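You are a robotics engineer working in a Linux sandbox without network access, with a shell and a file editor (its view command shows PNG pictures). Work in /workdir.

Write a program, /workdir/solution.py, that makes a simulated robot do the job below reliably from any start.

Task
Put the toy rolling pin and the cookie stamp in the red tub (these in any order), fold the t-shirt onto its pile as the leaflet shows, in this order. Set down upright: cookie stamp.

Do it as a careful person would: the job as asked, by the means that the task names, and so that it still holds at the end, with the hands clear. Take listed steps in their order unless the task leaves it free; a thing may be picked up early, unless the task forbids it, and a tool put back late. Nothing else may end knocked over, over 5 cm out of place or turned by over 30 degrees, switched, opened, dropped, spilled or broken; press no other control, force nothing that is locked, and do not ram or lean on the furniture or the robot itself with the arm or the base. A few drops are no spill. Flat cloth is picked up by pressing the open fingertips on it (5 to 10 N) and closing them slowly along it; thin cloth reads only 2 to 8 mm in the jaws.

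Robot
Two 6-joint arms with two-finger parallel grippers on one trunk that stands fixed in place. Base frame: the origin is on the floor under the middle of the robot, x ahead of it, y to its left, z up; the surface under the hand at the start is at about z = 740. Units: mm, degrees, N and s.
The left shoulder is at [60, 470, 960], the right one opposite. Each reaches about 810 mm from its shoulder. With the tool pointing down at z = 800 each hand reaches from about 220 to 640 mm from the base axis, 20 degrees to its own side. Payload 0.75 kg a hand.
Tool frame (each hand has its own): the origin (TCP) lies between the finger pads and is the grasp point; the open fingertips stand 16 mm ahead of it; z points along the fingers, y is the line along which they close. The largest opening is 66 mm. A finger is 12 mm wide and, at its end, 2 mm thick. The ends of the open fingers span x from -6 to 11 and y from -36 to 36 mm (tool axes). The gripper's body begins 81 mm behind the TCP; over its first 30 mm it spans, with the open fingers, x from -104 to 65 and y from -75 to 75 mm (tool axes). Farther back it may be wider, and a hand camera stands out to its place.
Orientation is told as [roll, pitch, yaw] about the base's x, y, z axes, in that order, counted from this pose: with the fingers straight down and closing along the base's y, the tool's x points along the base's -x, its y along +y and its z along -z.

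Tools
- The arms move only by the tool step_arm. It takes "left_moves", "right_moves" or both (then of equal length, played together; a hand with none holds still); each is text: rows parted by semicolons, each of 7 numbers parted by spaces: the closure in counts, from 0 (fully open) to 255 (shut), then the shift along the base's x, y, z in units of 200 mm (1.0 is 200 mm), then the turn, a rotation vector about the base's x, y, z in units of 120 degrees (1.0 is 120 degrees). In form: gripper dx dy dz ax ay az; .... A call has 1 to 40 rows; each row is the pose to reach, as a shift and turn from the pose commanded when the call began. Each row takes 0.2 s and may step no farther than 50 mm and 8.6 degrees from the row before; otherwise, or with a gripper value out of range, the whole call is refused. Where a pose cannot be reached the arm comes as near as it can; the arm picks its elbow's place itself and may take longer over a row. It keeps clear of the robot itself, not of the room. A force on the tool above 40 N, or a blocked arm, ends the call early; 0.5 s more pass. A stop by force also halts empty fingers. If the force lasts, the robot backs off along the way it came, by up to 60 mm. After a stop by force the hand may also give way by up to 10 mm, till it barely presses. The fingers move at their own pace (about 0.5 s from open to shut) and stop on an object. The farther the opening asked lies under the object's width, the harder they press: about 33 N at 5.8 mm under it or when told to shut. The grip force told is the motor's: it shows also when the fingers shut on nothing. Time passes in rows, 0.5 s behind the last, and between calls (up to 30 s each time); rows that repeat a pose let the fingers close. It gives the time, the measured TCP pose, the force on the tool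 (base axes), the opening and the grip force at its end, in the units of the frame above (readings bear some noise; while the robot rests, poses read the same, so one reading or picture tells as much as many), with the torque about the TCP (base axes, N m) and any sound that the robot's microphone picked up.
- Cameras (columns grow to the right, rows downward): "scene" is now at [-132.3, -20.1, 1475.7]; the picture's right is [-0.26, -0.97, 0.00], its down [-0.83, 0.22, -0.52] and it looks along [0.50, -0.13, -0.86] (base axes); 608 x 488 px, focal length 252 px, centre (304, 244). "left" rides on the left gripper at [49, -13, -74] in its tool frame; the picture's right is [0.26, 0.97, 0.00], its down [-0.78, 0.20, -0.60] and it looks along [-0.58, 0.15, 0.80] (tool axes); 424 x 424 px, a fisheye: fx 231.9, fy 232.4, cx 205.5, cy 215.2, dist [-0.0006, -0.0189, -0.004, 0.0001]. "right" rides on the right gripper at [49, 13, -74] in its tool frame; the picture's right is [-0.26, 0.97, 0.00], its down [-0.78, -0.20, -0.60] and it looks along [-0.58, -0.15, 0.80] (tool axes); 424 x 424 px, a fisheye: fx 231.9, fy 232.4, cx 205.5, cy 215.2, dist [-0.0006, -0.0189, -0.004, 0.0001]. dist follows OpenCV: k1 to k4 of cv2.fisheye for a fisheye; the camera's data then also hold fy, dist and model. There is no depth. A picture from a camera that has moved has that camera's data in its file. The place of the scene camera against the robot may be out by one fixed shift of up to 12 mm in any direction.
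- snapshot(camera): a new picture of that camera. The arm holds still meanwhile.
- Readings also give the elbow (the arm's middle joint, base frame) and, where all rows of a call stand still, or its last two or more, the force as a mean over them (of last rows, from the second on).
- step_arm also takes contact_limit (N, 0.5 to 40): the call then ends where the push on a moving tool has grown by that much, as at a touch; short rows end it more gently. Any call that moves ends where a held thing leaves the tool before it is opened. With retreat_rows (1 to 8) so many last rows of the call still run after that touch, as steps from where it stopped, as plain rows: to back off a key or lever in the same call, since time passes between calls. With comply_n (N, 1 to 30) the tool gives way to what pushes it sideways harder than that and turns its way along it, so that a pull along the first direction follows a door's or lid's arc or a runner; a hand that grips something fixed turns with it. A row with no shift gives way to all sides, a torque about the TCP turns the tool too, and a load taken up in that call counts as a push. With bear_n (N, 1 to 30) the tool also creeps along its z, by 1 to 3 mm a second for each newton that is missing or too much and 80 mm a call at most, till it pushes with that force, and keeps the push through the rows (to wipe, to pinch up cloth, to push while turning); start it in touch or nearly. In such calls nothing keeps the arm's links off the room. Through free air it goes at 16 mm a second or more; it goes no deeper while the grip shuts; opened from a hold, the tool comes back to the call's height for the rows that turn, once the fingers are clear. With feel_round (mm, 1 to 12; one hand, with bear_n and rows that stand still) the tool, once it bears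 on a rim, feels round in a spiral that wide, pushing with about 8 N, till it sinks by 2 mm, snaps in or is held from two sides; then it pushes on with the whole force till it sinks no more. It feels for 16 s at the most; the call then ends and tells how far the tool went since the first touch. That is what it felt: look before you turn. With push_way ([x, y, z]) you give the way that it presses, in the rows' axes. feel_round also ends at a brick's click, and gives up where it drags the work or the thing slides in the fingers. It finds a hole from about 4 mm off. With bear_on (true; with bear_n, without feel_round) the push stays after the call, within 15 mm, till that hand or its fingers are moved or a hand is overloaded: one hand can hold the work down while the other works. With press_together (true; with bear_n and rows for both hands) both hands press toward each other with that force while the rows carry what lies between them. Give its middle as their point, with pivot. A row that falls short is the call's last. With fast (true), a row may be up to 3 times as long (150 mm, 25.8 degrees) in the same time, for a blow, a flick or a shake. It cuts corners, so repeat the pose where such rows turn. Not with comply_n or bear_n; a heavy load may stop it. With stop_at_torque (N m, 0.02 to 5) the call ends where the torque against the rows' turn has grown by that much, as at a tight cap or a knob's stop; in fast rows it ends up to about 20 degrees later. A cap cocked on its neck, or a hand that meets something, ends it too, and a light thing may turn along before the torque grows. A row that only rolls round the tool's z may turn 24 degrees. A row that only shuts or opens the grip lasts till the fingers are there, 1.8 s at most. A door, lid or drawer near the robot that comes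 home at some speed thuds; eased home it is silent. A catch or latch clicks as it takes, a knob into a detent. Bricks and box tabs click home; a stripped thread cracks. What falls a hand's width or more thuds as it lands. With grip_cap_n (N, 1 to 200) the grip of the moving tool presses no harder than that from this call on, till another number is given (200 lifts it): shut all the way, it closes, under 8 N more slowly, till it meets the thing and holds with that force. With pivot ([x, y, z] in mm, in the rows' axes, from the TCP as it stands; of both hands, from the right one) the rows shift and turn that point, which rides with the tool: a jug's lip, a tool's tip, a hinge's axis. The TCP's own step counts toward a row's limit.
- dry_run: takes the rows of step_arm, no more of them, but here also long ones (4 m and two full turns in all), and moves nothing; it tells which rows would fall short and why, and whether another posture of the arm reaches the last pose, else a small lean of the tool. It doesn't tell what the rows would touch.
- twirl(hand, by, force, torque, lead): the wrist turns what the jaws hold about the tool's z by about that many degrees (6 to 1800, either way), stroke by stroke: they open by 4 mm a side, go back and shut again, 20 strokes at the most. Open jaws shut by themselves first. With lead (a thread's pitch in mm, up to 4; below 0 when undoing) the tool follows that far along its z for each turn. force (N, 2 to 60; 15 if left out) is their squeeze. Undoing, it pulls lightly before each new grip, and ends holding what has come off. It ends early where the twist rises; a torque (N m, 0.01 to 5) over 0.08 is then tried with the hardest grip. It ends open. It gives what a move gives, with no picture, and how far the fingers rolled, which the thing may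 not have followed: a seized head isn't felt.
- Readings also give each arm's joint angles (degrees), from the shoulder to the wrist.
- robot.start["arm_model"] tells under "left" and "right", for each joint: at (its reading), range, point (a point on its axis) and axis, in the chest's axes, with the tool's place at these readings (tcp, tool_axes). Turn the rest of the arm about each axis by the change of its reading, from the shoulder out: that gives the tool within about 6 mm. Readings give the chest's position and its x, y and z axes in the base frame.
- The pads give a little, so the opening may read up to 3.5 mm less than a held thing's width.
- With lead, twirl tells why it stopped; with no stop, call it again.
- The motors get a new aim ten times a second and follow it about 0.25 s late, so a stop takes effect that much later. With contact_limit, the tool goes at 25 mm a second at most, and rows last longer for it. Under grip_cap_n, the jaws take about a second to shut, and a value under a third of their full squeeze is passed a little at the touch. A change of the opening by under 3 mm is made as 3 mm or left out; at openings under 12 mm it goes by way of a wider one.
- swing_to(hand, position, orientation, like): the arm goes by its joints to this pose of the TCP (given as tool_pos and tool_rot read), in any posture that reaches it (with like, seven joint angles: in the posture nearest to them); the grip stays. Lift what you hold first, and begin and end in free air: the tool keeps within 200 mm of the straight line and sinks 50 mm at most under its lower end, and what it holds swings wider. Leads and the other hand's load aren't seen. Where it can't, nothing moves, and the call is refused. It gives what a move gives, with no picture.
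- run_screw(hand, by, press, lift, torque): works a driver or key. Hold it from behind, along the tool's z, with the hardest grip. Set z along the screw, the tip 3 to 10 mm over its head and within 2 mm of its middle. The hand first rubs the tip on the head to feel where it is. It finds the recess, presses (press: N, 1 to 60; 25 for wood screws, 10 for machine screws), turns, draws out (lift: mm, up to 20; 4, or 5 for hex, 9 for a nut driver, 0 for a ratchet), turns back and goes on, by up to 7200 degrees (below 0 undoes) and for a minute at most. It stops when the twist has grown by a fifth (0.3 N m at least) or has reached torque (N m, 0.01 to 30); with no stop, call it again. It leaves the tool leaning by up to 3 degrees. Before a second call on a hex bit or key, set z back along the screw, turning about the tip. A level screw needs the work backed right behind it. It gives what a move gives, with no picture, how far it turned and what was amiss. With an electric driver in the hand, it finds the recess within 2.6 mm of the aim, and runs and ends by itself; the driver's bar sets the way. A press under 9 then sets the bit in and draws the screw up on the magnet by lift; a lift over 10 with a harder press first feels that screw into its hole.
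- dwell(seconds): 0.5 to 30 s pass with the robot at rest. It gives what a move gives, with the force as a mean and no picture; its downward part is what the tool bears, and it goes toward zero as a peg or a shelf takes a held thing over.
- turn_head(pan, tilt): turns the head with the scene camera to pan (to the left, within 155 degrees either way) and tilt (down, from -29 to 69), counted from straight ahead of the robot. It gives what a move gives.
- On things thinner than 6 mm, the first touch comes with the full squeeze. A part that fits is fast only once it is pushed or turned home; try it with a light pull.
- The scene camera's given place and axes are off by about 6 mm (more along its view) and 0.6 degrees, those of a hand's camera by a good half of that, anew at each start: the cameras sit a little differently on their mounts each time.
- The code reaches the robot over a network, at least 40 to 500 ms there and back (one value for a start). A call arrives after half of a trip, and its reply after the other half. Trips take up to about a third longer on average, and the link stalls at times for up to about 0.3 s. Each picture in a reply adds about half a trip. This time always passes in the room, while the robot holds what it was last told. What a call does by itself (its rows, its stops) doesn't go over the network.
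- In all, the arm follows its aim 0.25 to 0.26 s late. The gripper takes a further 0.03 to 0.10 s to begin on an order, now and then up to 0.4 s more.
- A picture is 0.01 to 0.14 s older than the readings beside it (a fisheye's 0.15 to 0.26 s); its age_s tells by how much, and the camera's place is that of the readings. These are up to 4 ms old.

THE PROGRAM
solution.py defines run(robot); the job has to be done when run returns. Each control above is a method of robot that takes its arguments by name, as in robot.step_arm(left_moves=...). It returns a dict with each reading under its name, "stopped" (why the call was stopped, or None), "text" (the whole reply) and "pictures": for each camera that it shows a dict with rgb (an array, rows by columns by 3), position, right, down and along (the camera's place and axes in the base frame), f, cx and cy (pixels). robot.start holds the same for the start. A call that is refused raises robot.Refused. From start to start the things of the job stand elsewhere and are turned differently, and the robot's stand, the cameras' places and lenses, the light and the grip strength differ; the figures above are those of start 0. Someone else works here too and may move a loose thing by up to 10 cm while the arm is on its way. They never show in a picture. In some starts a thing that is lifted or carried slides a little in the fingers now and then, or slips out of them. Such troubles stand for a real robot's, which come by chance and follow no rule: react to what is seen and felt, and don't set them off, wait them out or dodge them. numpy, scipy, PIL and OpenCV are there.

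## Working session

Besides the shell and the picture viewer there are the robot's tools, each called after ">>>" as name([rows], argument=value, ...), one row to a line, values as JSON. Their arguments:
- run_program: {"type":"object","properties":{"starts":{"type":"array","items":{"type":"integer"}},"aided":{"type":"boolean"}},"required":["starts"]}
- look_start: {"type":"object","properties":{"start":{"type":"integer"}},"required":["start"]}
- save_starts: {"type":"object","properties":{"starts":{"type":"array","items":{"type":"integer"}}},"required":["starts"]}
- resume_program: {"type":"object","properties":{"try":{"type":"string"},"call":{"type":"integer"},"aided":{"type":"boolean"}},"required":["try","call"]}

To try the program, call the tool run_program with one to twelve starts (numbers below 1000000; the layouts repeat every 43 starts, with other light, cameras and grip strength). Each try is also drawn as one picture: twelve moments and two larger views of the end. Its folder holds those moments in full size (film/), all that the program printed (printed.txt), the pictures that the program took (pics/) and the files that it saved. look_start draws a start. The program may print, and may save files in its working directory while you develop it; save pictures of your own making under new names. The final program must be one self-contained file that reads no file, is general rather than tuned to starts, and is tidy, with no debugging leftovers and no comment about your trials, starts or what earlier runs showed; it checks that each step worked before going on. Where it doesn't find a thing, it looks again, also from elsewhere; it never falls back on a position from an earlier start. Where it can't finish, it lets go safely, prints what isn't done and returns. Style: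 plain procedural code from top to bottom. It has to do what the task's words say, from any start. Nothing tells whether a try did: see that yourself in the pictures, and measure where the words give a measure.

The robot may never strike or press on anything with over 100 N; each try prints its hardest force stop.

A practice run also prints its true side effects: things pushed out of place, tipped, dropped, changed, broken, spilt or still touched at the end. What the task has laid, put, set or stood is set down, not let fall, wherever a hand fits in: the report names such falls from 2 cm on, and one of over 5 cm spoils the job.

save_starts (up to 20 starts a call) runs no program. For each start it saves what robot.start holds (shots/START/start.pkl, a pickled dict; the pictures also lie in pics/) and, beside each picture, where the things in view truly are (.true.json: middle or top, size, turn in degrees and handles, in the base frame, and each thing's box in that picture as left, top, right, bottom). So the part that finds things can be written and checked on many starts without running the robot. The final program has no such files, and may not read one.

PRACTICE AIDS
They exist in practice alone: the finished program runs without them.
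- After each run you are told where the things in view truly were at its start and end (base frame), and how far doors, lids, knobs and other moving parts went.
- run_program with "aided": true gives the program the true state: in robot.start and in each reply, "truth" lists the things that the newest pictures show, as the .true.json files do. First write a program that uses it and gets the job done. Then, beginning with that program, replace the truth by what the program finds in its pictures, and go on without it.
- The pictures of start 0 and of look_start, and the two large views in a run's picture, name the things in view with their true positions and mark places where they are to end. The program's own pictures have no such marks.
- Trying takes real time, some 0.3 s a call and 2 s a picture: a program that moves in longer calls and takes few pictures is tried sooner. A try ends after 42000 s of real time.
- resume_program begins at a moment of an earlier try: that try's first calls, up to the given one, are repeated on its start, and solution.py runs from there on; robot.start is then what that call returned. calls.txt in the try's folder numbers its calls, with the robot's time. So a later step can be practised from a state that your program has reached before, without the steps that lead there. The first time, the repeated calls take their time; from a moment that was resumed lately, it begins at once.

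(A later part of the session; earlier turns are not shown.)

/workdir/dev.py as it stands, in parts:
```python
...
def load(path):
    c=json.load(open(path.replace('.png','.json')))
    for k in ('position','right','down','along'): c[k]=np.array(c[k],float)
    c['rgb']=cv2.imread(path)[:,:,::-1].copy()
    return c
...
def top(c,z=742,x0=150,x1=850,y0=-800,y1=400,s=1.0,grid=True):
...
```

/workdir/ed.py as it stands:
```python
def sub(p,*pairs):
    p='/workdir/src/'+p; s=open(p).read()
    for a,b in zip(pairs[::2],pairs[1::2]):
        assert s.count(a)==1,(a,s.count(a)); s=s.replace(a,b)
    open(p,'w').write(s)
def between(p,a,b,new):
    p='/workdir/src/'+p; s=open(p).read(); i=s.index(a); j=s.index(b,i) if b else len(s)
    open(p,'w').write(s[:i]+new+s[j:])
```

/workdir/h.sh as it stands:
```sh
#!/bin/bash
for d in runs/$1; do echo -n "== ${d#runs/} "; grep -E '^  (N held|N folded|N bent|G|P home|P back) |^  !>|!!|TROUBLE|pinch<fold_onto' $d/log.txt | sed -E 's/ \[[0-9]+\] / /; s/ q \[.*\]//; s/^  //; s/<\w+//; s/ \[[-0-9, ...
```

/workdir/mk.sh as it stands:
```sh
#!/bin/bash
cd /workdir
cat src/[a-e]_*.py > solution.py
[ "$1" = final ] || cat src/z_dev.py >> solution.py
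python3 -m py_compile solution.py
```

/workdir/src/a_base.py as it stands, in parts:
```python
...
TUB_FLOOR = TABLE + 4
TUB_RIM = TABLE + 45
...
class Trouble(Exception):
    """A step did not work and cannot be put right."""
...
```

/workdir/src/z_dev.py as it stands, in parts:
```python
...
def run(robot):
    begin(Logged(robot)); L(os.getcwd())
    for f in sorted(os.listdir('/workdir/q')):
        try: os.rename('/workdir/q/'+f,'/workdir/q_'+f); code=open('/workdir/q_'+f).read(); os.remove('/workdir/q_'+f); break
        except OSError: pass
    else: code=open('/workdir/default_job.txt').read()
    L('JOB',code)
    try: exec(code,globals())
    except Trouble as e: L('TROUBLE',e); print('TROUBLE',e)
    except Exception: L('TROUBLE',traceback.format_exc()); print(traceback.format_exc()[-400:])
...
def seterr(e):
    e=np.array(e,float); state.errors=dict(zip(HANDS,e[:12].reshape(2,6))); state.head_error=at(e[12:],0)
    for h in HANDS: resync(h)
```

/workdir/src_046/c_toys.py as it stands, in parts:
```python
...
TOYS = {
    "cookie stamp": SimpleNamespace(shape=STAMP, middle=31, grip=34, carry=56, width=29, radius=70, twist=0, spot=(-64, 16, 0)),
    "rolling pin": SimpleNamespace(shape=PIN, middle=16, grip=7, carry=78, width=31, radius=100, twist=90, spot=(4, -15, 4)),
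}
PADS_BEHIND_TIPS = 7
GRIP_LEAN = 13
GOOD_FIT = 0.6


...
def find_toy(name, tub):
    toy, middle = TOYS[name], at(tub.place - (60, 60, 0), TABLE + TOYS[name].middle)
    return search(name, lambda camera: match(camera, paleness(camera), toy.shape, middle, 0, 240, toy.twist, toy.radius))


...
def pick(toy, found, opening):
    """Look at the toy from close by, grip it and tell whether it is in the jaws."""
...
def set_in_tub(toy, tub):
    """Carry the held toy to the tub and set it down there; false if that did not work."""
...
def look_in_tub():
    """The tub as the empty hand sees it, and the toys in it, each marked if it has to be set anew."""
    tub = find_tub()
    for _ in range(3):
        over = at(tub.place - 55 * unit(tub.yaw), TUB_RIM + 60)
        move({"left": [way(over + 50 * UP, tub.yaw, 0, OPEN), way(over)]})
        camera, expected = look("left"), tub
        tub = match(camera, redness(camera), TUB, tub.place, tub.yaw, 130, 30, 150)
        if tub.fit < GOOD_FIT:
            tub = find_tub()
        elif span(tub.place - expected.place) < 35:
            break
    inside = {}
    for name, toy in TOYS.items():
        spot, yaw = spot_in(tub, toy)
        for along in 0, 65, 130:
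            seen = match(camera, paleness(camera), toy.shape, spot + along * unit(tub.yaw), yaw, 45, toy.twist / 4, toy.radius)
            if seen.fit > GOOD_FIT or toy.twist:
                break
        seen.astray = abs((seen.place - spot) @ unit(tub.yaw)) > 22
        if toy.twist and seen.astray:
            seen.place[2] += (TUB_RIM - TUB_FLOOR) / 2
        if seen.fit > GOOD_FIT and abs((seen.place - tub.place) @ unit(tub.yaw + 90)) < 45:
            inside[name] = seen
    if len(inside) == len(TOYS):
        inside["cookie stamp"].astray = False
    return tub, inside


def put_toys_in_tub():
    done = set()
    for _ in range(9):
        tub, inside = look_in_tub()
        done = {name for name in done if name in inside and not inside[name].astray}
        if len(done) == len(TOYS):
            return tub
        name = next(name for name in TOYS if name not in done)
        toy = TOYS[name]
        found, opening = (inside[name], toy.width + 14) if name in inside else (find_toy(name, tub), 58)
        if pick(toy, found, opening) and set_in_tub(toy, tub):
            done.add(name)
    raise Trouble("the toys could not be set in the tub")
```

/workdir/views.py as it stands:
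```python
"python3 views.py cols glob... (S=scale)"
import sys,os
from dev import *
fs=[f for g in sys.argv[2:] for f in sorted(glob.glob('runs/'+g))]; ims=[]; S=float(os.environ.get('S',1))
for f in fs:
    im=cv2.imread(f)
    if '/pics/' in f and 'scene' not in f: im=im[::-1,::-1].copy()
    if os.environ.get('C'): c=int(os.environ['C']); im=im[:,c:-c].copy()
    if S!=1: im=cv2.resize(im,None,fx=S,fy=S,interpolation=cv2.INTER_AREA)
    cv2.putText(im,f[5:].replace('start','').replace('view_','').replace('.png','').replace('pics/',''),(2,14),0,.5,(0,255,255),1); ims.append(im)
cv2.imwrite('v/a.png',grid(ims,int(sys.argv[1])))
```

>>> run_program(starts=[0,21,1,9,13,26,3,11], aided=true)

```text
start 0: the program ran to its end; ended at 287 s after 136 calls; force stops 0; side effects: none; picture: runs/047_start0/film.png
truly, at the start (base frame, mm): toy rolling pin middle [337.0, 117.0, 756.0], turned -70.0 degrees; kid tub top [505.0, 110.0, 744.0], turned -90.0 degrees; cookie stamp middle [446.0, -34.0, 771.0], turned -109.0 degrees; teal t-shirt middle [505.0, -239.0, 742.0], its own corners (two of the hem, then the upper outer ends) [[287.0, -107.0, 742.0], [314.0, -407.0, 743.0], [626.0, -460.0, 743.0], [586.0, -1.0, 743.0]], the middle of its top edge [684.0, -224.0, 742.0], 100% lying open; red tub middle [505.0, 110.0, 762.0], turned -90.0 degrees; hexagon cake middle [345.0, 510.0, 758.0], turned -90.0 degrees
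truly, at the end (base frame, mm): toy rolling pin middle [508.0, 96.0, 760.0], turned 5.0 degrees; kid tub top [506.0, 110.0, 744.0], turned -90.0 degrees; cookie stamp middle [439.0, 126.0, 775.0], turned -99.0 degrees; teal t-shirt middle [417.0, -567.0, 795.0], its own corners (two of the hem, then the upper outer ends) [[463.0, -529.0, 802.0], [511.0, -591.0, 785.0], [453.0, -540.0, 798.0], [481.0, -591.0, 799.0]], the middle of its top edge [509.0, -547.0, 782.0], 27% lying open; hexagon cake middle [345.0, 510.0, 758.0], turned -90.0 degrees; folded yellow t-shirt middle [429.0, -567.0, 770.0], turned -76.0 degrees; folded pink t-shirt middle [433.0, -567.0, 750.0], turned -77.0 degrees; hexagon cake middle [345.0, 600.0, 758.0], turned -90.0 degrees; jam tart middle [365.0, -815.0, 750.0], turned -90.0 degrees; birthday candle middle [474.0, 570.0, 775.0], turned -90.0 degrees; birthday candle middle [474.0, 620.0, 775.0], turned -90.0 degrees; low wooden block middle [450.0, 620.0, 753.0], turned -90.0 degrees; chocolate brownie middle [455.0, -815.0, 751.0], turned -95.0 degrees; honey bun middle [365.0, -900.0, 752.0], turned -90.0 degrees; cake square middle [455.0, -900.0, 752.0], turned -86.0 degrees
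truly, parts that move: white pastry box inner wall turns from 90 (shut) to 0 (open) degrees: 0 at the start, 0 to 0 on the way, 0 at the end

start 21: the program ran to its end; ended at 346 s after 150 calls; force stops 0; side effects: none; picture: runs/047_start21/film.png
truly, at the start (base frame, mm): toy rolling pin middle [382.0, 135.0, 756.0], turned -76.0 degrees; kid tub top [555.0, 110.0, 744.0], turned -90.0 degrees; cookie stamp middle [438.0, 4.0, 771.0], turned -82.0 degrees; teal t-shirt middle [555.0, -239.0, 742.0], its own corners (two of the hem, then the upper outer ends) [[337.0, -107.0, 742.0], [364.0, -407.0, 743.0], [676.0, -460.0, 743.0], [636.0, -1.0, 743.0]], the middle of its top edge [734.0, -224.0, 742.0], 100% lying open; red tub middle [555.0, 110.0, 762.0], turned -90.0 degrees
truly, at the end (base frame, mm): toy rolling pin middle [565.0, 98.0, 760.0], turned 4.0 degrees; kid tub top [555.0, 110.0, 744.0], turned -90.0 degrees; cookie stamp middle [490.0, 128.0, 775.0], turned -69.0 degrees; teal t-shirt middle [483.0, -596.0, 795.0], its own corners (two of the hem, then the upper outer ends) [[562.0, -602.0, 785.0], [547.0, -693.0, 792.0], [529.0, -578.0, 799.0], [516.0, -650.0, 793.0]], the middle of its top edge [566.0, -628.0, 786.0], 27% lying open; hexagon cake middle [395.0, 510.0, 758.0], turned -90.0 degrees; folded yellow t-shirt middle [499.0, -595.0, 770.0], turned -106.0 degrees; hexagon cake middle [395.0, 600.0, 758.0], turned -90.0 degrees; folded pink t-shirt middle [501.0, -601.0, 750.0], turned -106.0 degrees; jam tart middle [415.0, -815.0, 750.0], turned -90.0 degrees; low wooden block middle [500.0, 620.0, 753.0], turned -90.0 degrees; chocolate brownie middle [505.0, -815.0, 751.0], turned -95.0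 degrees; honey bun middle [415.0, -900.0, 752.0], turned -90.0 degrees; cake square middle [505.0, -900.0, 752.0], turned -86.0 degrees
truly, parts that move: white pastry box inner wall turns from 90 (shut) to 0 (open) degrees: 0 at the start, 0 to 0 on the way, 0 at the end; white pastry box wall top turns from 90 (shut) to 0 (open) degrees: -0 at the start, -0 to -0 on the way, -0 at the end; white pastry box front wall turns from 90 (shut) to 0 (open) degrees: -0 at the start, -0 to -0 on the way, -0 at the end

start 1: the program ran to its end; ended at 268 s after 131 calls; force stops 0; side effects: none; picture: runs/047_start1/film.png
truly, at the start (base frame, mm): toy rolling pin middle [272.0, 189.0, 756.0], turned -98.0 degrees; kid tub top [455.0, 260.0, 744.0], turned -90.0 degrees; cookie stamp middle [387.0, 145.0, 771.0], turned -105.0 degrees; teal t-shirt middle [455.0, -90.0, 742.0], its own corners (two of the hem, then the upper outer ends) [[237.0, 43.0, 742.0], [264.0, -257.0, 743.0], [576.0, -310.0, 743.0], [536.0, 149.0, 743.0]], the middle of its top edge [634.0, -74.0, 742.0], 100% lying open; red tub middle [455.0, 260.0, 762.0], turned -90.0 degrees
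truly, at the end (base frame, mm): toy rolling pin middle [453.0, 243.0, 760.0], turned 5.0 degrees; kid tub top [456.0, 255.0, 744.0], turned -89.0 degrees; cookie stamp middle [388.0, 272.0, 775.0], turned -91.0 degrees; teal t-shirt middle [372.0, -454.0, 796.0], its own corners (two of the hem, then the upper outer ends) [[435.0, -434.0, 783.0], [472.0, -512.0, 794.0], [415.0, -433.0, 802.0], [417.0, -493.0, 809.0]], the middle of its top edge [456.0, -438.0, 787.0], 25% lying open; jam tart middle [315.0, -665.0, 750.0], turned -90.0 degrees; chocolate brownie middle [405.0, -665.0, 751.0], turned -95.0 degrees; honey bun middle [315.0, -750.0, 752.0], turned -90.0 degrees; cake square middle [405.0, -750.0, 752.0], turned -86.0 degrees; folded yellow t-shirt middle [381.0, -444.0, 770.0], turned -84.0 degrees; folded pink t-shirt middle [387.0, -443.0, 750.0], turned -85.0 degrees; hexagon cake middle [295.0, 660.0, 758.0], turned -90.0 degrees; red tub middle [456.0, 255.0, 762.0], turned -89.0 degrees; white pastry box inner wall middle [390.0, -852.0, 741.0], turned to 0.0 degrees (shut 90.0, open 0.0); white pastry box wall top middle [390.0, -879.0, 741.0], turned to -0.0 degrees (shut 90.0, open 0.0); birthday candle middle [424.0, 720.0, 775.0], turned -90.0 degrees; white pastry box right front ear middle [284.0, -906.0, 741.0], turned to -0.0 degrees (shut 90.0, open 0.0)
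truly, parts that move: white pastry box inner wall turns from 90 (shut) to 0 (open) degrees: 0 at the start, 0 to 0 on the way, 0 at the end; white pastry box wall top turns from 90 (shut) to 0 (open) degrees: -0 at the start, -0 to -0 on the way, -0 at the end; white pastry box right front ear turns from 90 (shut) to 0 (open) degrees: -0 at the start, -0 to -0 on the way, -0 at the end; white pastry box front wall turns from 90 (shut) to 0 (open) degrees: -0 at the start, -0 to -0 on the way, -0 at the end; white pastry box left front ear turns from 90 (shut) to 0 (open) degrees: -0 at the start, -0 to -0 on the way, -0 at the end

start 9: the program ran to its end; ended at 236 s after 119 calls; force stops 0; side effects: none; picture: runs/047_start9/film.png
truly, at the start (base frame, mm): toy rolling pin middle [283.0, 204.0, 756.0], turned -87.0 degrees; kid tub top [455.0, 260.0, 744.0], turned -90.0 degrees; cookie stamp middle [396.0, 107.0, 771.0], turned -99.0 degrees; teal t-shirt middle [455.0, -90.0, 742.0], its own corners (two of the hem, then the upper outer ends) [[237.0, 43.0, 742.0], [264.0, -257.0, 743.0], [576.0, -310.0, 743.0], [536.0, 149.0, 743.0]], the middle of its top edge [634.0, -74.0, 742.0], 100% lying open; red tub middle [455.0, 260.0, 762.0], turned -90.0 degrees
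truly, at the end (base frame, mm): toy rolling pin middle [456.0, 241.0, 760.0], turned 5.0 degrees; kid tub top [456.0, 254.0, 744.0], turned -90.0 degrees; cookie stamp middle [390.0, 269.0, 775.0], turned -83.0 degrees; teal t-shirt middle [369.0, -424.0, 796.0], its own corners (two of the hem, then the upper outer ends) [[457.0, -430.0, 789.0], [441.0, -518.0, 789.0], [406.0, -438.0, 797.0], [400.0, -488.0, 804.0]], the middle of its top edge [459.0, -435.0, 789.0], 26% lying open; jam tart middle [315.0, -665.0, 750.0], turned -90.0 degrees; chocolate brownie middle [405.0, -665.0, 751.0], turned -95.0 degrees; honey bun middle [315.0, -750.0, 752.0], turned -90.0 degrees; cake square middle [405.0, -750.0, 752.0], turned -86.0 degrees; folded yellow t-shirt middle [377.0, -421.0, 770.0], turned -101.0 degrees; hexagon cake middle [295.0, 660.0, 758.0], turned -90.0 degrees; folded pink t-shirt middle [378.0, -426.0, 750.0], turned -103.0 degrees; red tub middle [456.0, 254.0, 762.0], turned -90.0 degrees; white pastry box inner wall middle [390.0, -852.0, 741.0], turned to 0.0 degrees (shut 90.0, open 0.0); t-shirt leaflet middle [629.0, -558.0, 873.0], turned -89.0 degrees; white pastry box wall top middle [390.0, -879.0, 741.0], turned to -0.0 degrees (shut 90.0, open 0.0); white pastry box right front ear middle [284.0, -906.0, 741.0], turned to -0.0 degrees (shut 90.0, open 0.0)
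truly, parts that move: white pastry box inner wall turns from 90 (shut) to 0 (open) degrees: 0 at the start, 0 to 0 on the way, 0 at the end; white pastry box wall top turns from 90 (shut) to 0 (open) degrees: -0 at the start, -0 to -0 on the way, -0 at the end; white pastry box right front ear turns from 90 (shut) to 0 (open) degrees: -0 at the start, -0 to -0 on the way, -0 at the end; white pastry box front wall turns from 90 (shut) to 0 (open) degrees: -0 at the start, -0 to -0 on the way, -0 at the end; white pastry box left front ear turns from 90 (shut) to 0 (open) degrees: -0 at the start, -0 to -0 on the way, -0 at the end

start 13: the program ran to its end; ended at 314 s after 150 calls; force stops 0; side effects: none; picture: runs/047_start13/film.png
truly, at the start (base frame, mm): toy rolling pin middle [327.0, 151.0, 756.0], turned 67.0 degrees; kid tub top [505.0, 110.0, 744.0], turned -90.0 degrees; cookie stamp middle [442.0, -51.0, 771.0], turned -58.0 degrees; teal t-shirt middle [505.0, -239.0, 742.0], its own corners (two of the hem, then the upper outer ends) [[287.0, -107.0, 742.0], [314.0, -407.0, 743.0], [626.0, -460.0, 743.0], [586.0, -1.0, 743.0]], the middle of its top edge [684.0, -224.0, 742.0], 100% lying open; red tub middle [505.0, 110.0, 762.0], turned -90.0 degrees; folded yellow t-shirt middle [399.0, -598.0, 770.0], turned -88.0 degrees; folded pink t-shirt middle [405.0, -593.0, 750.0], turned -91.0 degrees
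truly, at the end (base frame, mm): toy rolling pin middle [507.0, 104.0, 760.0], turned -175.0 degrees; kid tub top [505.0, 106.0, 744.0], turned -90.0 degrees; cookie stamp middle [432.0, 129.0, 775.0], turned -49.0 degrees; teal t-shirt middle [409.0, -587.0, 794.0], its own corners (two of the hem, then the upper outer ends) [[507.0, -530.0, 786.0], [505.0, -649.0, 778.0], [463.0, -571.0, 795.0], [418.0, -653.0, 807.0]], the middle of its top edge [493.0, -576.0, 801.0], 27% lying open; folded yellow t-shirt middle [403.0, -581.0, 770.0], turned -88.0 degrees; hexagon cake middle [345.0, 510.0, 758.0], turned -90.0 degrees; folded pink t-shirt middle [408.0, -585.0, 750.0], turned -89.0 degrees; hexagon cake middle [345.0, 600.0, 758.0], turned -90.0 degrees; jam tart middle [365.0, -815.0, 750.0], turned -90.0 degrees; low wooden block middle [450.0, 620.0, 753.0], turned -90.0 degrees; chocolate brownie middle [455.0, -815.0, 751.0], turned -95.0 degrees; honey bun middle [365.0, -900.0, 752.0], turned -90.0 degrees; cake square middle [455.0, -900.0, 752.0], turned -86.0 degrees; t-shirt leaflet middle [683.0, -751.0, 873.0], turned -82.0 degrees
truly, parts that move: white pastry box inner wall turns from 90 (shut) to 0 (open) degrees: 0 at the start, 0 to 0 on the way, 0 at the end; white pastry box wall top turns from 90 (shut) to 0 (open) degrees: -0 at the start, -0 to -0 on the way, -0 at the end

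start 26: the program ran to its end; ended at 313 s after 141 calls; force stops 0; side effects: none; picture: runs/047_start26/film.png
truly, at the start (base frame, mm): toy rolling pin middle [313.0, 90.0, 756.0], turned -92.0 degrees; kid tub top [505.0, 210.0, 744.0], turned -90.0 degrees; cookie stamp middle [445.0, 102.0, 771.0], turned -78.0 degrees; teal t-shirt middle [505.0, -140.0, 742.0], its own corners (two of the hem, then the upper outer ends) [[287.0, -7.0, 742.0], [314.0, -307.0, 743.0], [626.0, -360.0, 743.0], [586.0, 99.0, 743.0]], the middle of its top edge [684.0, -124.0, 742.0], 100% lying open; red tub middle [505.0, 210.0, 762.0], turned -90.0 degrees
truly, at the end (base frame, mm): toy rolling pin middle [509.0, 195.0, 760.0], turned 4.0 degrees; kid tub top [505.0, 209.0, 744.0], turned -90.0 degrees; cookie stamp middle [440.0, 228.0, 775.0], turned -67.0 degrees; teal t-shirt middle [391.0, -448.0, 795.0], its own corners (two of the hem, then the upper outer ends) [[478.0, -451.0, 788.0], [466.0, -540.0, 798.0], [394.0, -388.0, 788.0], [431.0, -500.0, 796.0]], the middle of its top edge [490.0, -464.0, 804.0], 27% lying open; jam tart middle [365.0, -715.0, 750.0], turned -90.0 degrees; hexagon cake middle [345.0, 610.0, 758.0], turned -90.0 degrees; folded yellow t-shirt middle [404.0, -449.0, 770.0], turned -99.0 degrees; chocolate brownie middle [455.0, -715.0, 751.0], turned -95.0 degrees; honey bun middle [365.0, -800.0, 752.0], turned -90.0 degrees; folded pink t-shirt middle [408.0, -454.0, 750.0], turned -99.0 degrees; cake square middle [455.0, -800.0, 752.0], turned -86.0 degrees; hexagon cake middle [345.0, 700.0, 758.0], turned -90.0 degrees; t-shirt leaflet middle [648.0, -613.0, 873.0], turned -91.0 degrees; red tub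 middle [505.0, 209.0, 762.0], turned -90.0 degrees; low wooden block middle [450.0, 720.0, 753.0], turned -90.0 degrees; white pastry box inner wall middle [440.0, -902.0, 741.0], turned to 0.0 degrees (shut 90.0, open 0.0)
truly, parts that move: white pastry box inner wall turns from 90 (shut) to 0 (open) degrees: 0 at the start, 0 to 0 on the way, 0 at the end; white pastry box right front ear turns from 90 (shut) to 0 (open) degrees: -0 at the start, -0 to -0 on the way, -0 at the end; white pastry box wall top turns from 90 (shut) to 0 (open) degrees: -0 at the start, -0 to -0 on the way, -0 at the end; white pastry box front wall turns from 90 (shut) to 0 (open) degrees: -0 at the start, -0 to -0 on the way, -0 at the end

start 3: the program ran to its end; ended at 330 s after 145 calls; force stops 0; side effects: none; picture: runs/047_start3/film.png
truly, at the start (base frame, mm): toy rolling pin middle [371.0, 156.0, 756.0], turned 79.0 degrees; kid tub top [555.0, 160.0, 744.0], turned -90.0 degrees; cookie stamp middle [440.0, -7.0, 771.0], turned -114.0 degrees; teal t-shirt middle [555.0, -190.0, 742.0], its own corners (two of the hem, then the upper outer ends) [[337.0, -57.0, 742.0], [364.0, -357.0, 743.0], [676.0, -410.0, 743.0], [636.0, 49.0, 743.0]], the middle of its top edge [734.0, -174.0, 742.0], 100% lying open; red tub middle [555.0, 160.0, 762.0], turned -90.0 degrees
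truly, at the end (base frame, mm): toy rolling pin middle [557.0, 147.0, 760.0], turned -177.0 degrees; kid tub top [556.0, 156.0, 744.0], turned -90.0 degrees; cookie stamp middle [491.0, 179.0, 775.0], turned -97.0 degrees; teal t-shirt middle [453.0, -518.0, 795.0], its own corners (two of the hem, then the upper outer ends) [[561.0, -508.0, 787.0], [529.0, -611.0, 792.0], [473.0, -459.0, 790.0], [478.0, -569.0, 807.0]], the middle of its top edge [539.0, -536.0, 799.0], 26% lying open; hexagon cake middle [395.0, 560.0, 758.0], turned -90.0 degrees; jam tart middle [415.0, -765.0, 750.0], turned -90.0 degrees; folded yellow t-shirt middle [470.0, -512.0, 770.0], turned -99.0 degrees; folded pink t-shirt middle [475.0, -517.0, 750.0], turned -98.0 degrees; hexagon cake middle [395.0, 650.0, 758.0], turned -90.0 degrees; chocolate brownie middle [505.0, -765.0, 751.0], turned -95.0 degrees; honey bun middle [415.0, -850.0, 752.0], turned -90.0 degrees; low wooden block middle [500.0, 670.0, 753.0], turned -90.0 degrees; cake square middle [505.0, -850.0, 752.0], turned -86.0 degrees
truly, parts that move: white pastry box inner wall turns from 90 (shut) to 0 (open) degrees: 0 at the start, 0 to 0 on the way, 0 at the end; white pastry box front wall turns from 90 (shut) to 0 (open) degrees: -0 at the start, -0 to -0 on the way, -0 at the end

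start 11: the program ran to its end; ended at 83 s after 52 calls; force stops 0; side effects: kid pin was dropped, not set down; toy rolling pin was let fall 5 cm into its place; picture: runs/047_start11/film.png
truly, at the start (base frame, mm): toy rolling pin middle [354.0, 167.0, 756.0], turned -96.0 degrees; kid tub top [555.0, 160.0, 744.0], turned -90.0 degrees; cookie stamp middle [430.0, 37.0, 771.0], turned -104.0 degrees; teal t-shirt middle [555.0, -189.0, 742.0], its own corners (two of the hem, then the upper outer ends) [[337.0, -57.0, 742.0], [364.0, -357.0, 743.0], [676.0, -410.0, 743.0], [635.0, 49.0, 743.0]], the middle of its top edge [734.0, -174.0, 742.0], 100% lying open; red tub middle [555.0, 160.0, 762.0], turned -90.0 degrees
truly, at the end (base frame, mm): toy rolling pin middle [521.0, 135.0, 773.0], turned -11.0 degrees; kid tub top [554.0, 159.0, 744.0], turned -89.0 degrees; cookie stamp middle [489.0, 174.0, 775.0], turned -89.0 degrees; teal t-shirt middle [555.0, -189.0, 742.0], its own corners (two of the hem, then the upper outer ends) [[337.0, -57.0, 742.0], [364.0, -357.0, 743.0], [676.0, -410.0, 743.0], [635.0, 49.0, 743.0]], the middle of its top edge [734.0, -174.0, 742.0], 100% lying open; folded yellow t-shirt middle [454.0, -583.0, 770.0], turned -85.0 degrees; hexagon cake middle [395.0, 560.0, 758.0], turned -90.0 degrees; folded pink t-shirt middle [460.0, -576.0, 750.0], turned -88.0 degrees; jam tart middle [415.0, -765.0, 750.0], turned -90.0 degrees; hexagon cake middle [395.0, 650.0, 758.0], turned -90.0 degrees; chocolate brownie middle [505.0, -765.0, 751.0], turned -95.0 degrees; honey bun middle [415.0, -850.0, 752.0], turned -90.0 degrees; birthday candle middle [524.0, 620.0, 775.0], turned -90.0 degrees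; cake square middle [505.0, -850.0, 752.0], turned -86.0 degrees; low wooden block middle [500.0, 670.0, 753.0], turned -90.0 degrees; birthday candle middle [524.0, 670.0, 775.0], turned -90.0 degrees; t-shirt leaflet middle [705.0, -652.0, 873.0], turned -90.0 degrees
TROUBLE the cookie stamp is not to be seen
```

```bash
cd /workdir; ./h.sh '047*'; for d in runs/047*; do echo -n "${d#runs/047_} "; grep -E 'pinch<fold_sides_in' $d/log.txt | sed -E 's/.*fold_sides_in (.).* w (\S+).*/\1\2/' | grep -vE '[45][0-9]\.' | tr '\n' ' '; grep -E 'M.* hover' $d/log.txt | sed -E 's/.* d (\S+).*/\1/' | tr '\n' ' '; grep '^  E' $d/log.txt; done; sed -n '22,70p' runs/047_start11/log.txt | sed -E 's/ \[[0-9]+\] / /; s/ q \[.*\]//' | cut -c1-140 | tail -32; S=.62 python3 views.py 7 '047*/view_1.png'; cp v/a.png v/b.png; S=.62 python3 views.py 7 '047*/view_4.png'; python3 -c "
import cv2,numpy as np;cv2.imwrite('v/a.png',np.vstack([cv2.imread('v/b.png'),cv2.imread('v/a.png')]))"
```

```text
== 047_start0 h 146 144 W -6 152 h 425,-575 16 N bent 0 l 7.4  r 7.0  u [-105,90] l [88,91,93,98] r [-77,-82,-88,-90] hem [[42,28],[74,-43]] neck [81,1] top 815 b 429,-567 14 
== 047_start1 h 146 163 h 137 150 h 154 149 W -14 157 h 383,-456 9 N bent 0 l 4.3  r 7.4  l 5.3  u [-100,95] l [79,77,84,85] r [-89,-89,-93,-94] hem [[55,4],[84,-76]] neck [74,-1] top 821 b 381,-444 6 
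== 047_start11 #38 67 set_in_tub l 0.0 !! stopped in row 14 (left hand): the held thing left the tool; the commanded pose is now the measured one TROUBLE the cookie stamp is not to be seen 
== 047_start13 h 152 136 h 157 148 W -8 154 h 399,-598 2 N bent 0 l 6.2  r 6.4  u [-89,109] l [82,87,91,93] r [-78,-88,-101,-111] hem [[107,48],[100,-69]] neck [91,3] top 824 b 403,-581 2 
== 047_start21 h 142 150 h 148 155 W -14 157 h 495,-591 -22 N bent 3 l 5.9  r 7.6  u [-112,90] l [86,84,78,79] r [-86,-97,-107,-108] hem [[62,12],[72,-79]] neck [73,-14] top 821 b 499,-595 -16 
== 047_start26 h 151 144 W -14 150 h 403,-456 -9 N bent 0 l 7.2  r 7.2  u [-103,92] l [76,78,83,88] r [-79,-87,-96,-93] hem [[72,12],[75,-79]] neck [86,-1] top 823 b 404,-449 -9 
== 047_start3 h 138 142 h 143 147 W -17 152 h 469,-518 -18 N bent 0 l 6.4  r 7.6  u [-105,92] l [81,83,78,76] r [-81,-88,-96,-98] hem [[88,20],[74,-87]] neck [72,-13] top 823 b 470,-512 -9 
== 047_start9 h 139 156 h 148 157 W -15 155 h 363,-420 -7 N bent 0 l 7.8  r 8.2  !> left hand out of reach, approached as far as the arm can: row 22 (row 22: joint 2 at its end (1 is at the shoulder); short by 12.0 mm and 0.0 degrees) u [-100,96] l [80,83,82,85] r [-84,-86,-88,-89] hem [[80,7],[82,-83]] neck [84,2] top 818 b 377,-421 -11 
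start0 l3.5 r3.5 [4,-1] [6,-6] [-8,4] [3,-5] [1,-1]   E [0.22,-0.23,0.2,-0.65,0.98,-0.99,0.07,-0.19,-0.22,2.29,-0.11,-1.05,-10.41,-8.68]
start1 l4.7 r3.1 [2,-7] [-2,-2] [-1,-9] [11,-3]   E [0.3,0.34,-0.03,-1.73,0.97,-0.51,0.01,-0.07,0.21,-1.23,-0.9,0.77,1.24,-4.96]
start11   E [-0.01,-0.03,0.04,-0.08,0.53,0.56,-0.2,0.29,-0.3,1.67,-0.48,-0.04,-7.75,6.69]
start13 l3.7 r3.9 [6,5] [1,-4] [0,-15] [15,1] [9,1]   E [-0.76,0.12,-0.08,2.85,-0.2,-2.42,0.58,0.08,-0.59,-2.07,1.49,-1.89,1.07,-1.41]
start21 l4.2 r3.8 [0,2] [-1,-4] [1,6] [-1,-3] [-2,-5]   E [0.85,0.34,-0.15,-3.73,0.38,-3.21,-0.72,0.13,-0.17,1.6,0.36,2.95,-17.29,2.56]
start26 l3.6 r4.0 [0,0] [1,-5] [-11,-3] [1,-8] [13,-5]   E [0.1,0.06,-0.02,-1.78,1.41,1.91,0.44,-0.25,0.18,-3.1,0.75,-1.48,-5.48,-8.59]
start3 l3.5 r3.9 [2,0] [-2,-5] [2,3] [1,-11] [4,-3]   E [0.06,0.35,-0.14,-0.29,2.78,-1.83,-0.35,0.25,0.03,2.63,-1.34,0.17,5.73,-0.09]
start9 l3.5 r3.9 [-5,-5] [-2,1] [3,-5] [3,-1]   E [0.79,0.47,-0.16,-3.28,2.47,-1.46,0.37,0.15,-0.18,-0.05,0.54,-1.57,-16.08,-5.22]
#28 50 park<search l [300,440,980,0,0,0] e [-3,-2,1] F [5,-1,0] w 40.5 
  M12 #29 search<find_tub [548,166,785] 0 d [48,16] fit 0.85
#30 53 look_in_tub<put_toys_in_tub l [493,166,845,0,0,0] e [-2,4,0] F [1,0,2] w 66.0 
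  M13 #31 look_in_tub<put_toys_in_tub [546,160,785] -1 d [-2,-6] fit 0.89
  M14 #31 look_in_tub<put_toys_in_tub [484,176,775] -1 d [2,-2] fit 0.84
  M15 #31 look_in_tub<put_toys_in_tub [506,184,760] 23 d [-43,39] fit 0.30
#32 56 park<search l [300,440,980,0,0,0] e [5,-5,1] F [5,-2,1] w 66.0 
  M16 #33 search<find_toy [347,174,756] 84 d [-138,74] fit 0.94
#34 60 pick<put_toys_in_tub l [349,189,797,-96,-1,-10] e [-4,5,1] F [1,0,3] w 57.0 
  M17 #35 pick<put_toys_in_tub [352,172,756] 83 d [5,-2] fit 0.84
#36 62 pick<put_toys_in_tub l [351,166,747,-97,-2,-13] e [0,1,-2] F [0,1,2] w 57.0 
#37 63 close_on<pick l [351,166,747,-97,-2,-13] e [0,0,-3] F [-2,3,0] w 30.4 
#38 67 set_in_tub<put_toys_in_tub l [549,145,825,3,13,1] e [2,-3,1] F [5,-4,0] w 0.0 !! stopped in row 14 (left hand): the held thing left t
#39 70 park<search l [300,440,980,0,0,0] e [0,2,4] F [5,-1,1] w 0.0 
  M18 #40 search<find_tub [546,165,785] 1 d [46,15] fit 0.74
#41 74 look_in_tub<put_toys_in_tub l [492,164,845,1,0,0] e [-2,-1,-4] F [1,-1,2] w 65.5 
  M19 #42 look_in_tub<put_toys_in_tub [546,159,785] -1 d [-1,-6] fit 0.85
  M20 #42 look_in_tub<put_toys_in_tub [485,175,775] -1 d [3,-1] fit 0.45
  M21 #42 look_in_tub<put_toys_in_tub [512,135,775] -1 d [-35,-40] fit 0.52
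  M22 #42 look_in_tub<put_toys_in_tub [560,121,775] -1 d [-52,-52] fit 0.33
  M23 #42 look_in_tub<put_toys_in_tub [517,136,760] -12 d [-32,-8] fit 0.76
#43 77 park<search l [300,440,980,0,0,0] e [3,0,2] F [5,-1,1] w 65.5 
  M24 #44 search<find_toy [489,182,771] 0 d [3,83] fit 0.56
head {'pan': -15, 'tilt': 50}
  M25 #46 search<find_toy [489,180,771] 0 d [3,81] fit 0.55
head {'pan': 5, 'tilt': 55}
  M26 #48 search<find_toy [538,138,771] 0 d [52,39] fit 0.43
head {'pan': -35, 'tilt': 55}
  M27 #50 search<find_toy [487,178,771] 0 d [2,79] fit 0.53
head {'pan': -15, 'tilt': 62}
  M28 #52 search<find_toy [489,181,771] 0 d [3,82] fit 0.54
TROUBLE the cookie stamp is not to be seen
```

View /workdir/v/a.png

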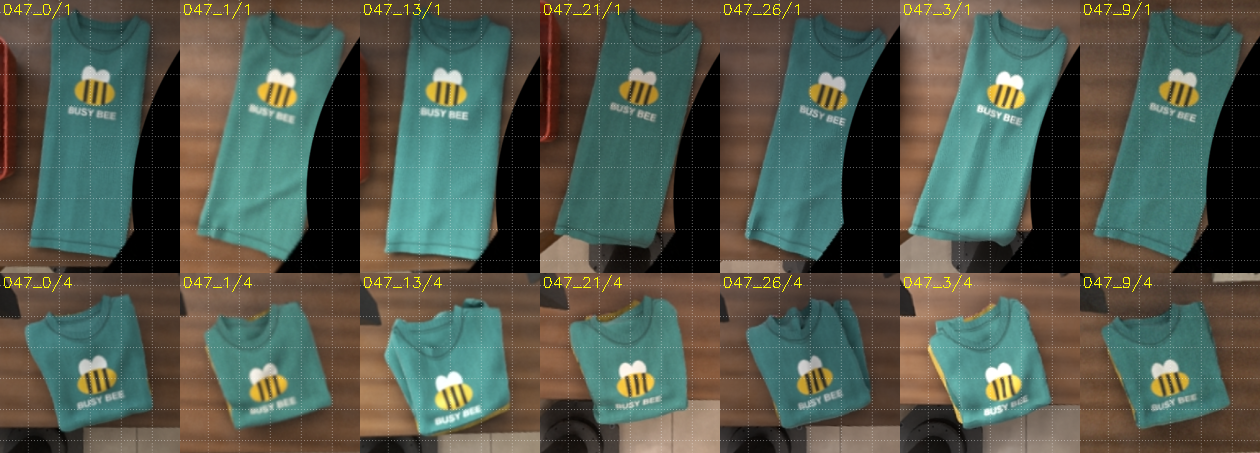

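```bash
cd /workdir; ls runs/047_start11/pics | grep png | tail -9 | tr '\n' ' '; f=$(ls runs/047_start11/pics/*left.png | tail -1); python3 - <<EOF
from dev import *
c=load('$f'); a=c['rgb'][...,::-1]; fs=sorted(glob.glob('runs/047_start11/pics/*scene.png')); s=load(fs[-5]); b=top(s,775,420,700,20,300,280/424,False)[:424,:424]
cv2.imwrite('v/a.png',np.hstack([a,b]))
EOF
grep -l 'held thing left' runs/0[0-9]*/log.txt | wc -l; grep -h 'held thing left' runs/0[2-9]*/log.txt | sed -E 's/ \[[0-9]+\] / /; s/ e .*!!//; s/: the held.*//' | tail -14;  grep -l 'held thing left' runs/0[2-9]*/log.txt | tr '\n' ' ' | sed 's/runs.//g; s/.log.txt//g'
```

```text
041_scene.png 043_left.png 050_scene.png 052_left.png 055_scene.png 057_scene.png 059_scene.png 061_scene.png 063_scene.png 13
#7 12 close_on<pick l [308,3,772,-62,6,-11] stopped in row 4 (left hand)
#28 49 close_on<pick l [306,-27,772,-64,6,-12] stopped in row 3 (left hand)
#59 103 close_on<pick l [308,-55,772,-65,6,-12] stopped in row 4 (left hand)
#80 140 close_on<pick l [308,-66,772,-65,6,-12] stopped in row 3 (left hand)
#81 142 close_on<pick l [306,-66,769,-65,5,-12] stopped in row 4 (left hand)
#32 43 close_on l [307,-13,772,-62,6,-11] stopped in row 3 (left hand)
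#23 32 set_in_tub<put_toys_in_tub l [270,175,825,-102,-3,-13] stopped in row 3 (left hand)
#24 33 set_in_tub<put_toys_in_tub l [469,146,825,4,10,1] stopped in row 11 (left hand)
#22 34 set_in_tub<put_toys_in_tub l [461,243,825,5,0,0] stopped in row 14 (left hand)
#28 48 set_in_tub<put_toys_in_tub l [562,94,825,-1,14,-1] stopped in row 5 (left hand)
#26 46 set_in_tub<put_toys_in_tub l [561,139,825,2,13,1] stopped in row 6 (left hand)
#26 38 set_in_tub<put_toys_in_tub l [455,239,825,1,13,0] stopped in row 4 (left hand)
#38 67 set_in_tub<put_toys_in_tub l [549,145,825,3,13,1] stopped in row 14 (left hand)
021_start19 023_start19 024_start1 024_start11 025_start1 030_start21 036_start3 045_start9 047_start11 
```

View /workdir/v/a.png

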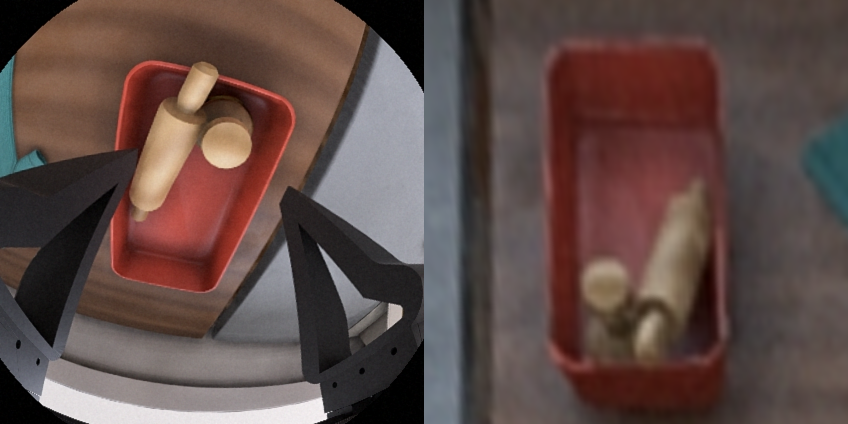

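```bash
cd /workdir; python3 - <<'EOF'
from ed import *
between('c_toys.py','def put_toys_in_tub','    raise Trouble("the toys could','''def put_toys_in_tub():
    set_down = set()
    for _ in range(9):
        tub, inside = look_in_tub()
        wanting = [name for name in TOYS if name not in set_down or name not in inside or inside[name].astray]
        if not wanting:
            return tub
        name = max(wanting, key=lambda name: name in inside)
        toy = TOYS[name]
        found, opening = (inside[name], toy.width + 14) if name in inside else (find_toy(name, tub), 58)
        set_down.discard(name)
        if pick(toy, found, opening) and set_in_tub(toy, tub):
            set_down.add(name)
''')
sub('c_toys.py','seen.place[2] += (TUB_RIM - TUB_FLOOR) / 2','seen.place[2] += PROPPED_RISE','GRIP_LEAN = 13\n','GRIP_LEAN = 13\nPROPPED_RISE = 12  # of the pin\'s middle, when one handle rests on the tub\'s rim\n')
EOF
grep -h '  G cor' runs/047*/log.txt; grep -h '^  T 4' runs/047_start13/log.txt; python3 - <<'EOF'
import json,glob
for f in glob.glob('/workdir/shots/13/pics/*scene.true.json'):
    j=json.load(open(f))
    for t in (j if isinstance(j,list) else j['things']):
        if 'shirt' in t['name'] and 'leaf' not in t['name']: print(t)
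EOF
python3 - <<'EOF'
s=open('/workdir/src/c_toys.py').read(); i=s.index('def put_toys_in_tub')
open('/workdir/default_job.txt','w').write('seterr([-0.01,-0.03,0.04,-0.08,0.53,0.56,-0.2,0.29,-0.3,1.67,-0.48,-0.04,-7.75,6.69])\n'+s[i:].replace('set_down = set()','set_down = {"cookie stamp"}')+'put_toys_in_tub()\n')
EOF
./mk.sh
```

```text
  G cor [[-93,80],[-100,-70],[82,-83],[79,92]] hem [[42,28],[74,-43]] neck [81,1] top 815
  G cor [[-87,74],[-93,-82],[80,-87],[79,78]] hem [[55,4],[84,-76]] neck [74,-1] top 821
  G cor [[-76,73],[-72,-75],[96,-88],[113,54]] hem [[107,48],[100,-69]] neck [91,3] top 824
  G cor [[-81,84],[-101,-70],[64,-96],[78,73]] hem [[62,12],[72,-79]] neck [73,-14] top 821
  G cor [[-95,68],[-91,-76],[70,-89],[75,85]] hem [[72,12],[75,-79]] neck [86,-1] top 823
  G cor [[-86,72],[-96,-76],[74,-87],[92,53]] hem [[88,20],[74,-87]] neck [72,-13] top 823
  G cor [[-84,69],[-96,-75],[78,-94],[89,76]] hem [[80,7],[82,-83]] neck [84,2] top 818
  T 4 112 top 824 cor [[273,-217,798],[320,-358,787],[484,-321,786],[459,-180,793]] own [[455,-188,786],[483,-302,779],[423,-238,795],[400,-329,807]] nec [453,-236,801]
{'name': 'teal t-shirt', 'centre': [505.0, -239.0, 742.0], 'corners': [[287.0, -107.0, 742.0], [314.0, -407.0, 743.0], [626.0, -460.0, 743.0], [586.0, -1.0, 743.0]], 'top_z': 748.0, 'own_corners': [[287.0, -107.0, 742.0], [314.0, -407.0, 743.0], [626.0, -460.0, 743.0], [586.0, -1.0, 743.0]], 'lies_open': 1.0, 'neck': [684.0, -224.0, 742.0], 'box': [262, 166, 381, 249]}
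{'name': 'folded yellow t-shirt', 'centre': [399.0, -598.0, 770.0], 'size': [180.0, 199.0, 20.0], 'yaw': -88.0, 'tilt': 0, 'foot_top_z': [760.0, 781.0], 'box': [393, 180, 452, 221]}
{'name': 'folded pink t-shirt', 'centre': [405.0, -593.0, 750.0], 'size': [180.0, 199.0, 20.0], 'yaw': -91.0, 'tilt': 0, 'foot_top_z': [737.0, 762.0], 'box': [390, 186, 446, 223]}
```

>>> resume_program(try="runs/047_start11", call=38, aided=true)

```text
start 11: the program ran to its end; ended at 92 s after 17 calls; force stops 0; side effects: none; picture: runs/048_start11/film.png
truly, at the start (base frame, mm): toy rolling pin middle [354.0, 167.0, 756.0], turned -96.0 degrees; kid tub top [555.0, 160.0, 744.0], turned -90.0 degrees; cookie stamp middle [430.0, 37.0, 771.0], turned -104.0 degrees; teal t-shirt middle [555.0, -189.0, 742.0], its own corners (two of the hem, then the upper outer ends) [[337.0, -57.0, 742.0], [364.0, -357.0, 743.0], [676.0, -410.0, 743.0], [635.0, 49.0, 743.0]], the middle of its top edge [734.0, -174.0, 742.0], 100% lying open; red tub middle [555.0, 160.0, 762.0], turned -90.0 degrees
truly, at the end (base frame, mm): toy rolling pin middle [550.0, 144.0, 760.0], turned 4.0 degrees; kid tub top [554.0, 159.0, 744.0], turned -90.0 degrees; cookie stamp middle [487.0, 174.0, 775.0], turned -92.0 degrees; teal t-shirt middle [555.0, -189.0, 742.0], its own corners (two of the hem, then the upper outer ends) [[337.0, -57.0, 742.0], [364.0, -357.0, 743.0], [676.0, -410.0, 743.0], [635.0, 49.0, 743.0]], the middle of its top edge [734.0, -174.0, 742.0], 100% lying open; red tub middle [554.0, 159.0, 762.0], turned -90.0 degrees; folded yellow t-shirt middle [454.0, -583.0, 770.0], turned -85.0 degrees; folded pink t-shirt middle [460.0, -576.0,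 750.0], turned -88.0 degrees; jam tart middle [415.0, -765.0, 750.0], turned -90.0 degrees; chocolate brownie middle [505.0, -765.0, 751.0], turned -95.0 degrees; honey bun middle [415.0, -850.0, 752.0], turned -90.0 degrees; cake square middle [505.0, -850.0, 752.0], turned -86.0 degrees; hexagon cake middle [395.0, 560.0, 758.0], turned -90.0 degrees; t-shirt leaflet middle [705.0, -652.0, 873.0], turned -90.0 degrees
```

```bash
cd /workdir; for d in runs/047*; do echo -n "${d#runs/047_} "; grep -E '(press<pinch|pinch<fold_onto_pile) l' $d/log.txt | sed -E 's/^#[0-9]+ [0-9]+ \[[0-9]+\] (.....)\S+ l/\1/; s/ q .*//' | awk '/^pinch/&&!f{f=1;print p} f{print} {p=$0}' | tr '\n' '|' | cut -c1-420; echo; done; for d in runs/047*; do grep -E '(press<pinch|pinch<fold_onto_pile) r' $d/log.txt | sed -E 's/^#[0-9]+ [0-9]+ \[[0-9]+\] (.....)\S+ r/\1/; s/ q .*//' | awk '/^pinch/&&!f{f=1;print p} f{print} {p=$0}' | tr '\n' '|' | cut -c1-420; echo; done
```

```text
start0 press [474,-28,742,-95,-2,-25] e [4,-3,4] F [-10,10,3] w 42.6|pinch [474,-28,736,-95,-2,-25] e [5,-6,8] F [-10,9,4] w 7.4|

start1 press [472,-11,742,-104,-6,-24] e [7,-5,9] F [4,-2,4] w 43.7|pinch [472,-11,737,-104,-6,-24] e [10,-9,13] F [-2,3,8] w 4.3|pinch [473,-6,767,-104,-6,-24] e [4,-3,2] F [13,-12,-4] w 47.7|press [473,-6,742,-104,-6,-24] e [3,-1,8] F [-10,9,7] w 47.7|pinch [473,-6,739,-104,-6,-24] e [6,-5,11] F [3,-2,10] w 5.3|

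start11 
start13 press [492,-37,743,-86,3,-27] e [4,-4,9] F [9,-9,4] w 42.8|pinch [492,-37,737,-86,3,-27] e [5,-5,17] F [-9,8,1] w 6.2|

start21 press [479,-38,743,-88,1,-26] e [4,-5,10] F [3,-3,2] w 43.0|pinch [479,-38,734,-88,1,-26] e [4,-7,16] F [-10,10,5] w 5.9|

start26 press [469,-7,742,-104,-6,-24] e [3,-4,7] F [-3,4,2] w 43.6|pinch [469,-7,735,-104,-6,-24] e [6,-8,13] F [-8,7,7] w 7.2|

start3 press [483,-34,743,-93,-1,-27] e [3,-5,9] F [2,0,6] w 44.4|pinch [483,-34,740,-93,0,-28] e [5,-8,11] F [4,-2,9] w 6.4|

start9 press [476,-27,742,-97,-2,-26] e [5,-6,10] F [9,-6,6] w 44.1|pinch [476,-27,741,-97,-2,-26] e [6,-8,12] F [7,-6,6] w 7.8|

press [467,-98,742,-95,2,20] e [-2,2,1] F [-5,-5,4] w 42.6|pinch [467,-98,737,-95,2,20] e [1,6,5] F [-2,0,10] w 7.0|

press [454,-82,742,-104,5,19] e [2,-1,3] F [-6,-5,5] w 44.0|pinch [454,-82,738,-104,5,19] e [6,3,6] F [-4,-1,7] w 7.4|


press [483,-106,742,-98,3,20] e [8,5,10] F [-9,-5,8] w 43.7|pinch [483,-106,742,-98,3,20] e [14,5,9] F [-3,-2,7] w 6.4|

press [462,-109,742,-104,5,19] e [1,3,4] F [-4,-2,3] w 43.7|pinch [462,-109,736,-104,5,19] e [6,6,9] F [-5,-3,8] w 7.6|

press [452,-75,742,-104,5,19] e [2,0,1] F [-5,-5,3] w 42.8|pinch [452,-75,735,-104,5,19] e [6,5,6] F [-2,-2,7] w 7.2|

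press [463,-101,742,-107,6,19] e [2,5,4] F [-3,-2,6] w 43.9|pinch [463,-101,739,-107,6,19] e [6,8,6] F [3,2,8] w 7.6|

press [458,-96,742,-105,5,19] e [1,-2,5] F [-6,-4,8] w 42.9|pinch [458,-96,742,-105,5,19] e [5,-1,5] F [-5,-5,7] w 8.2|
```

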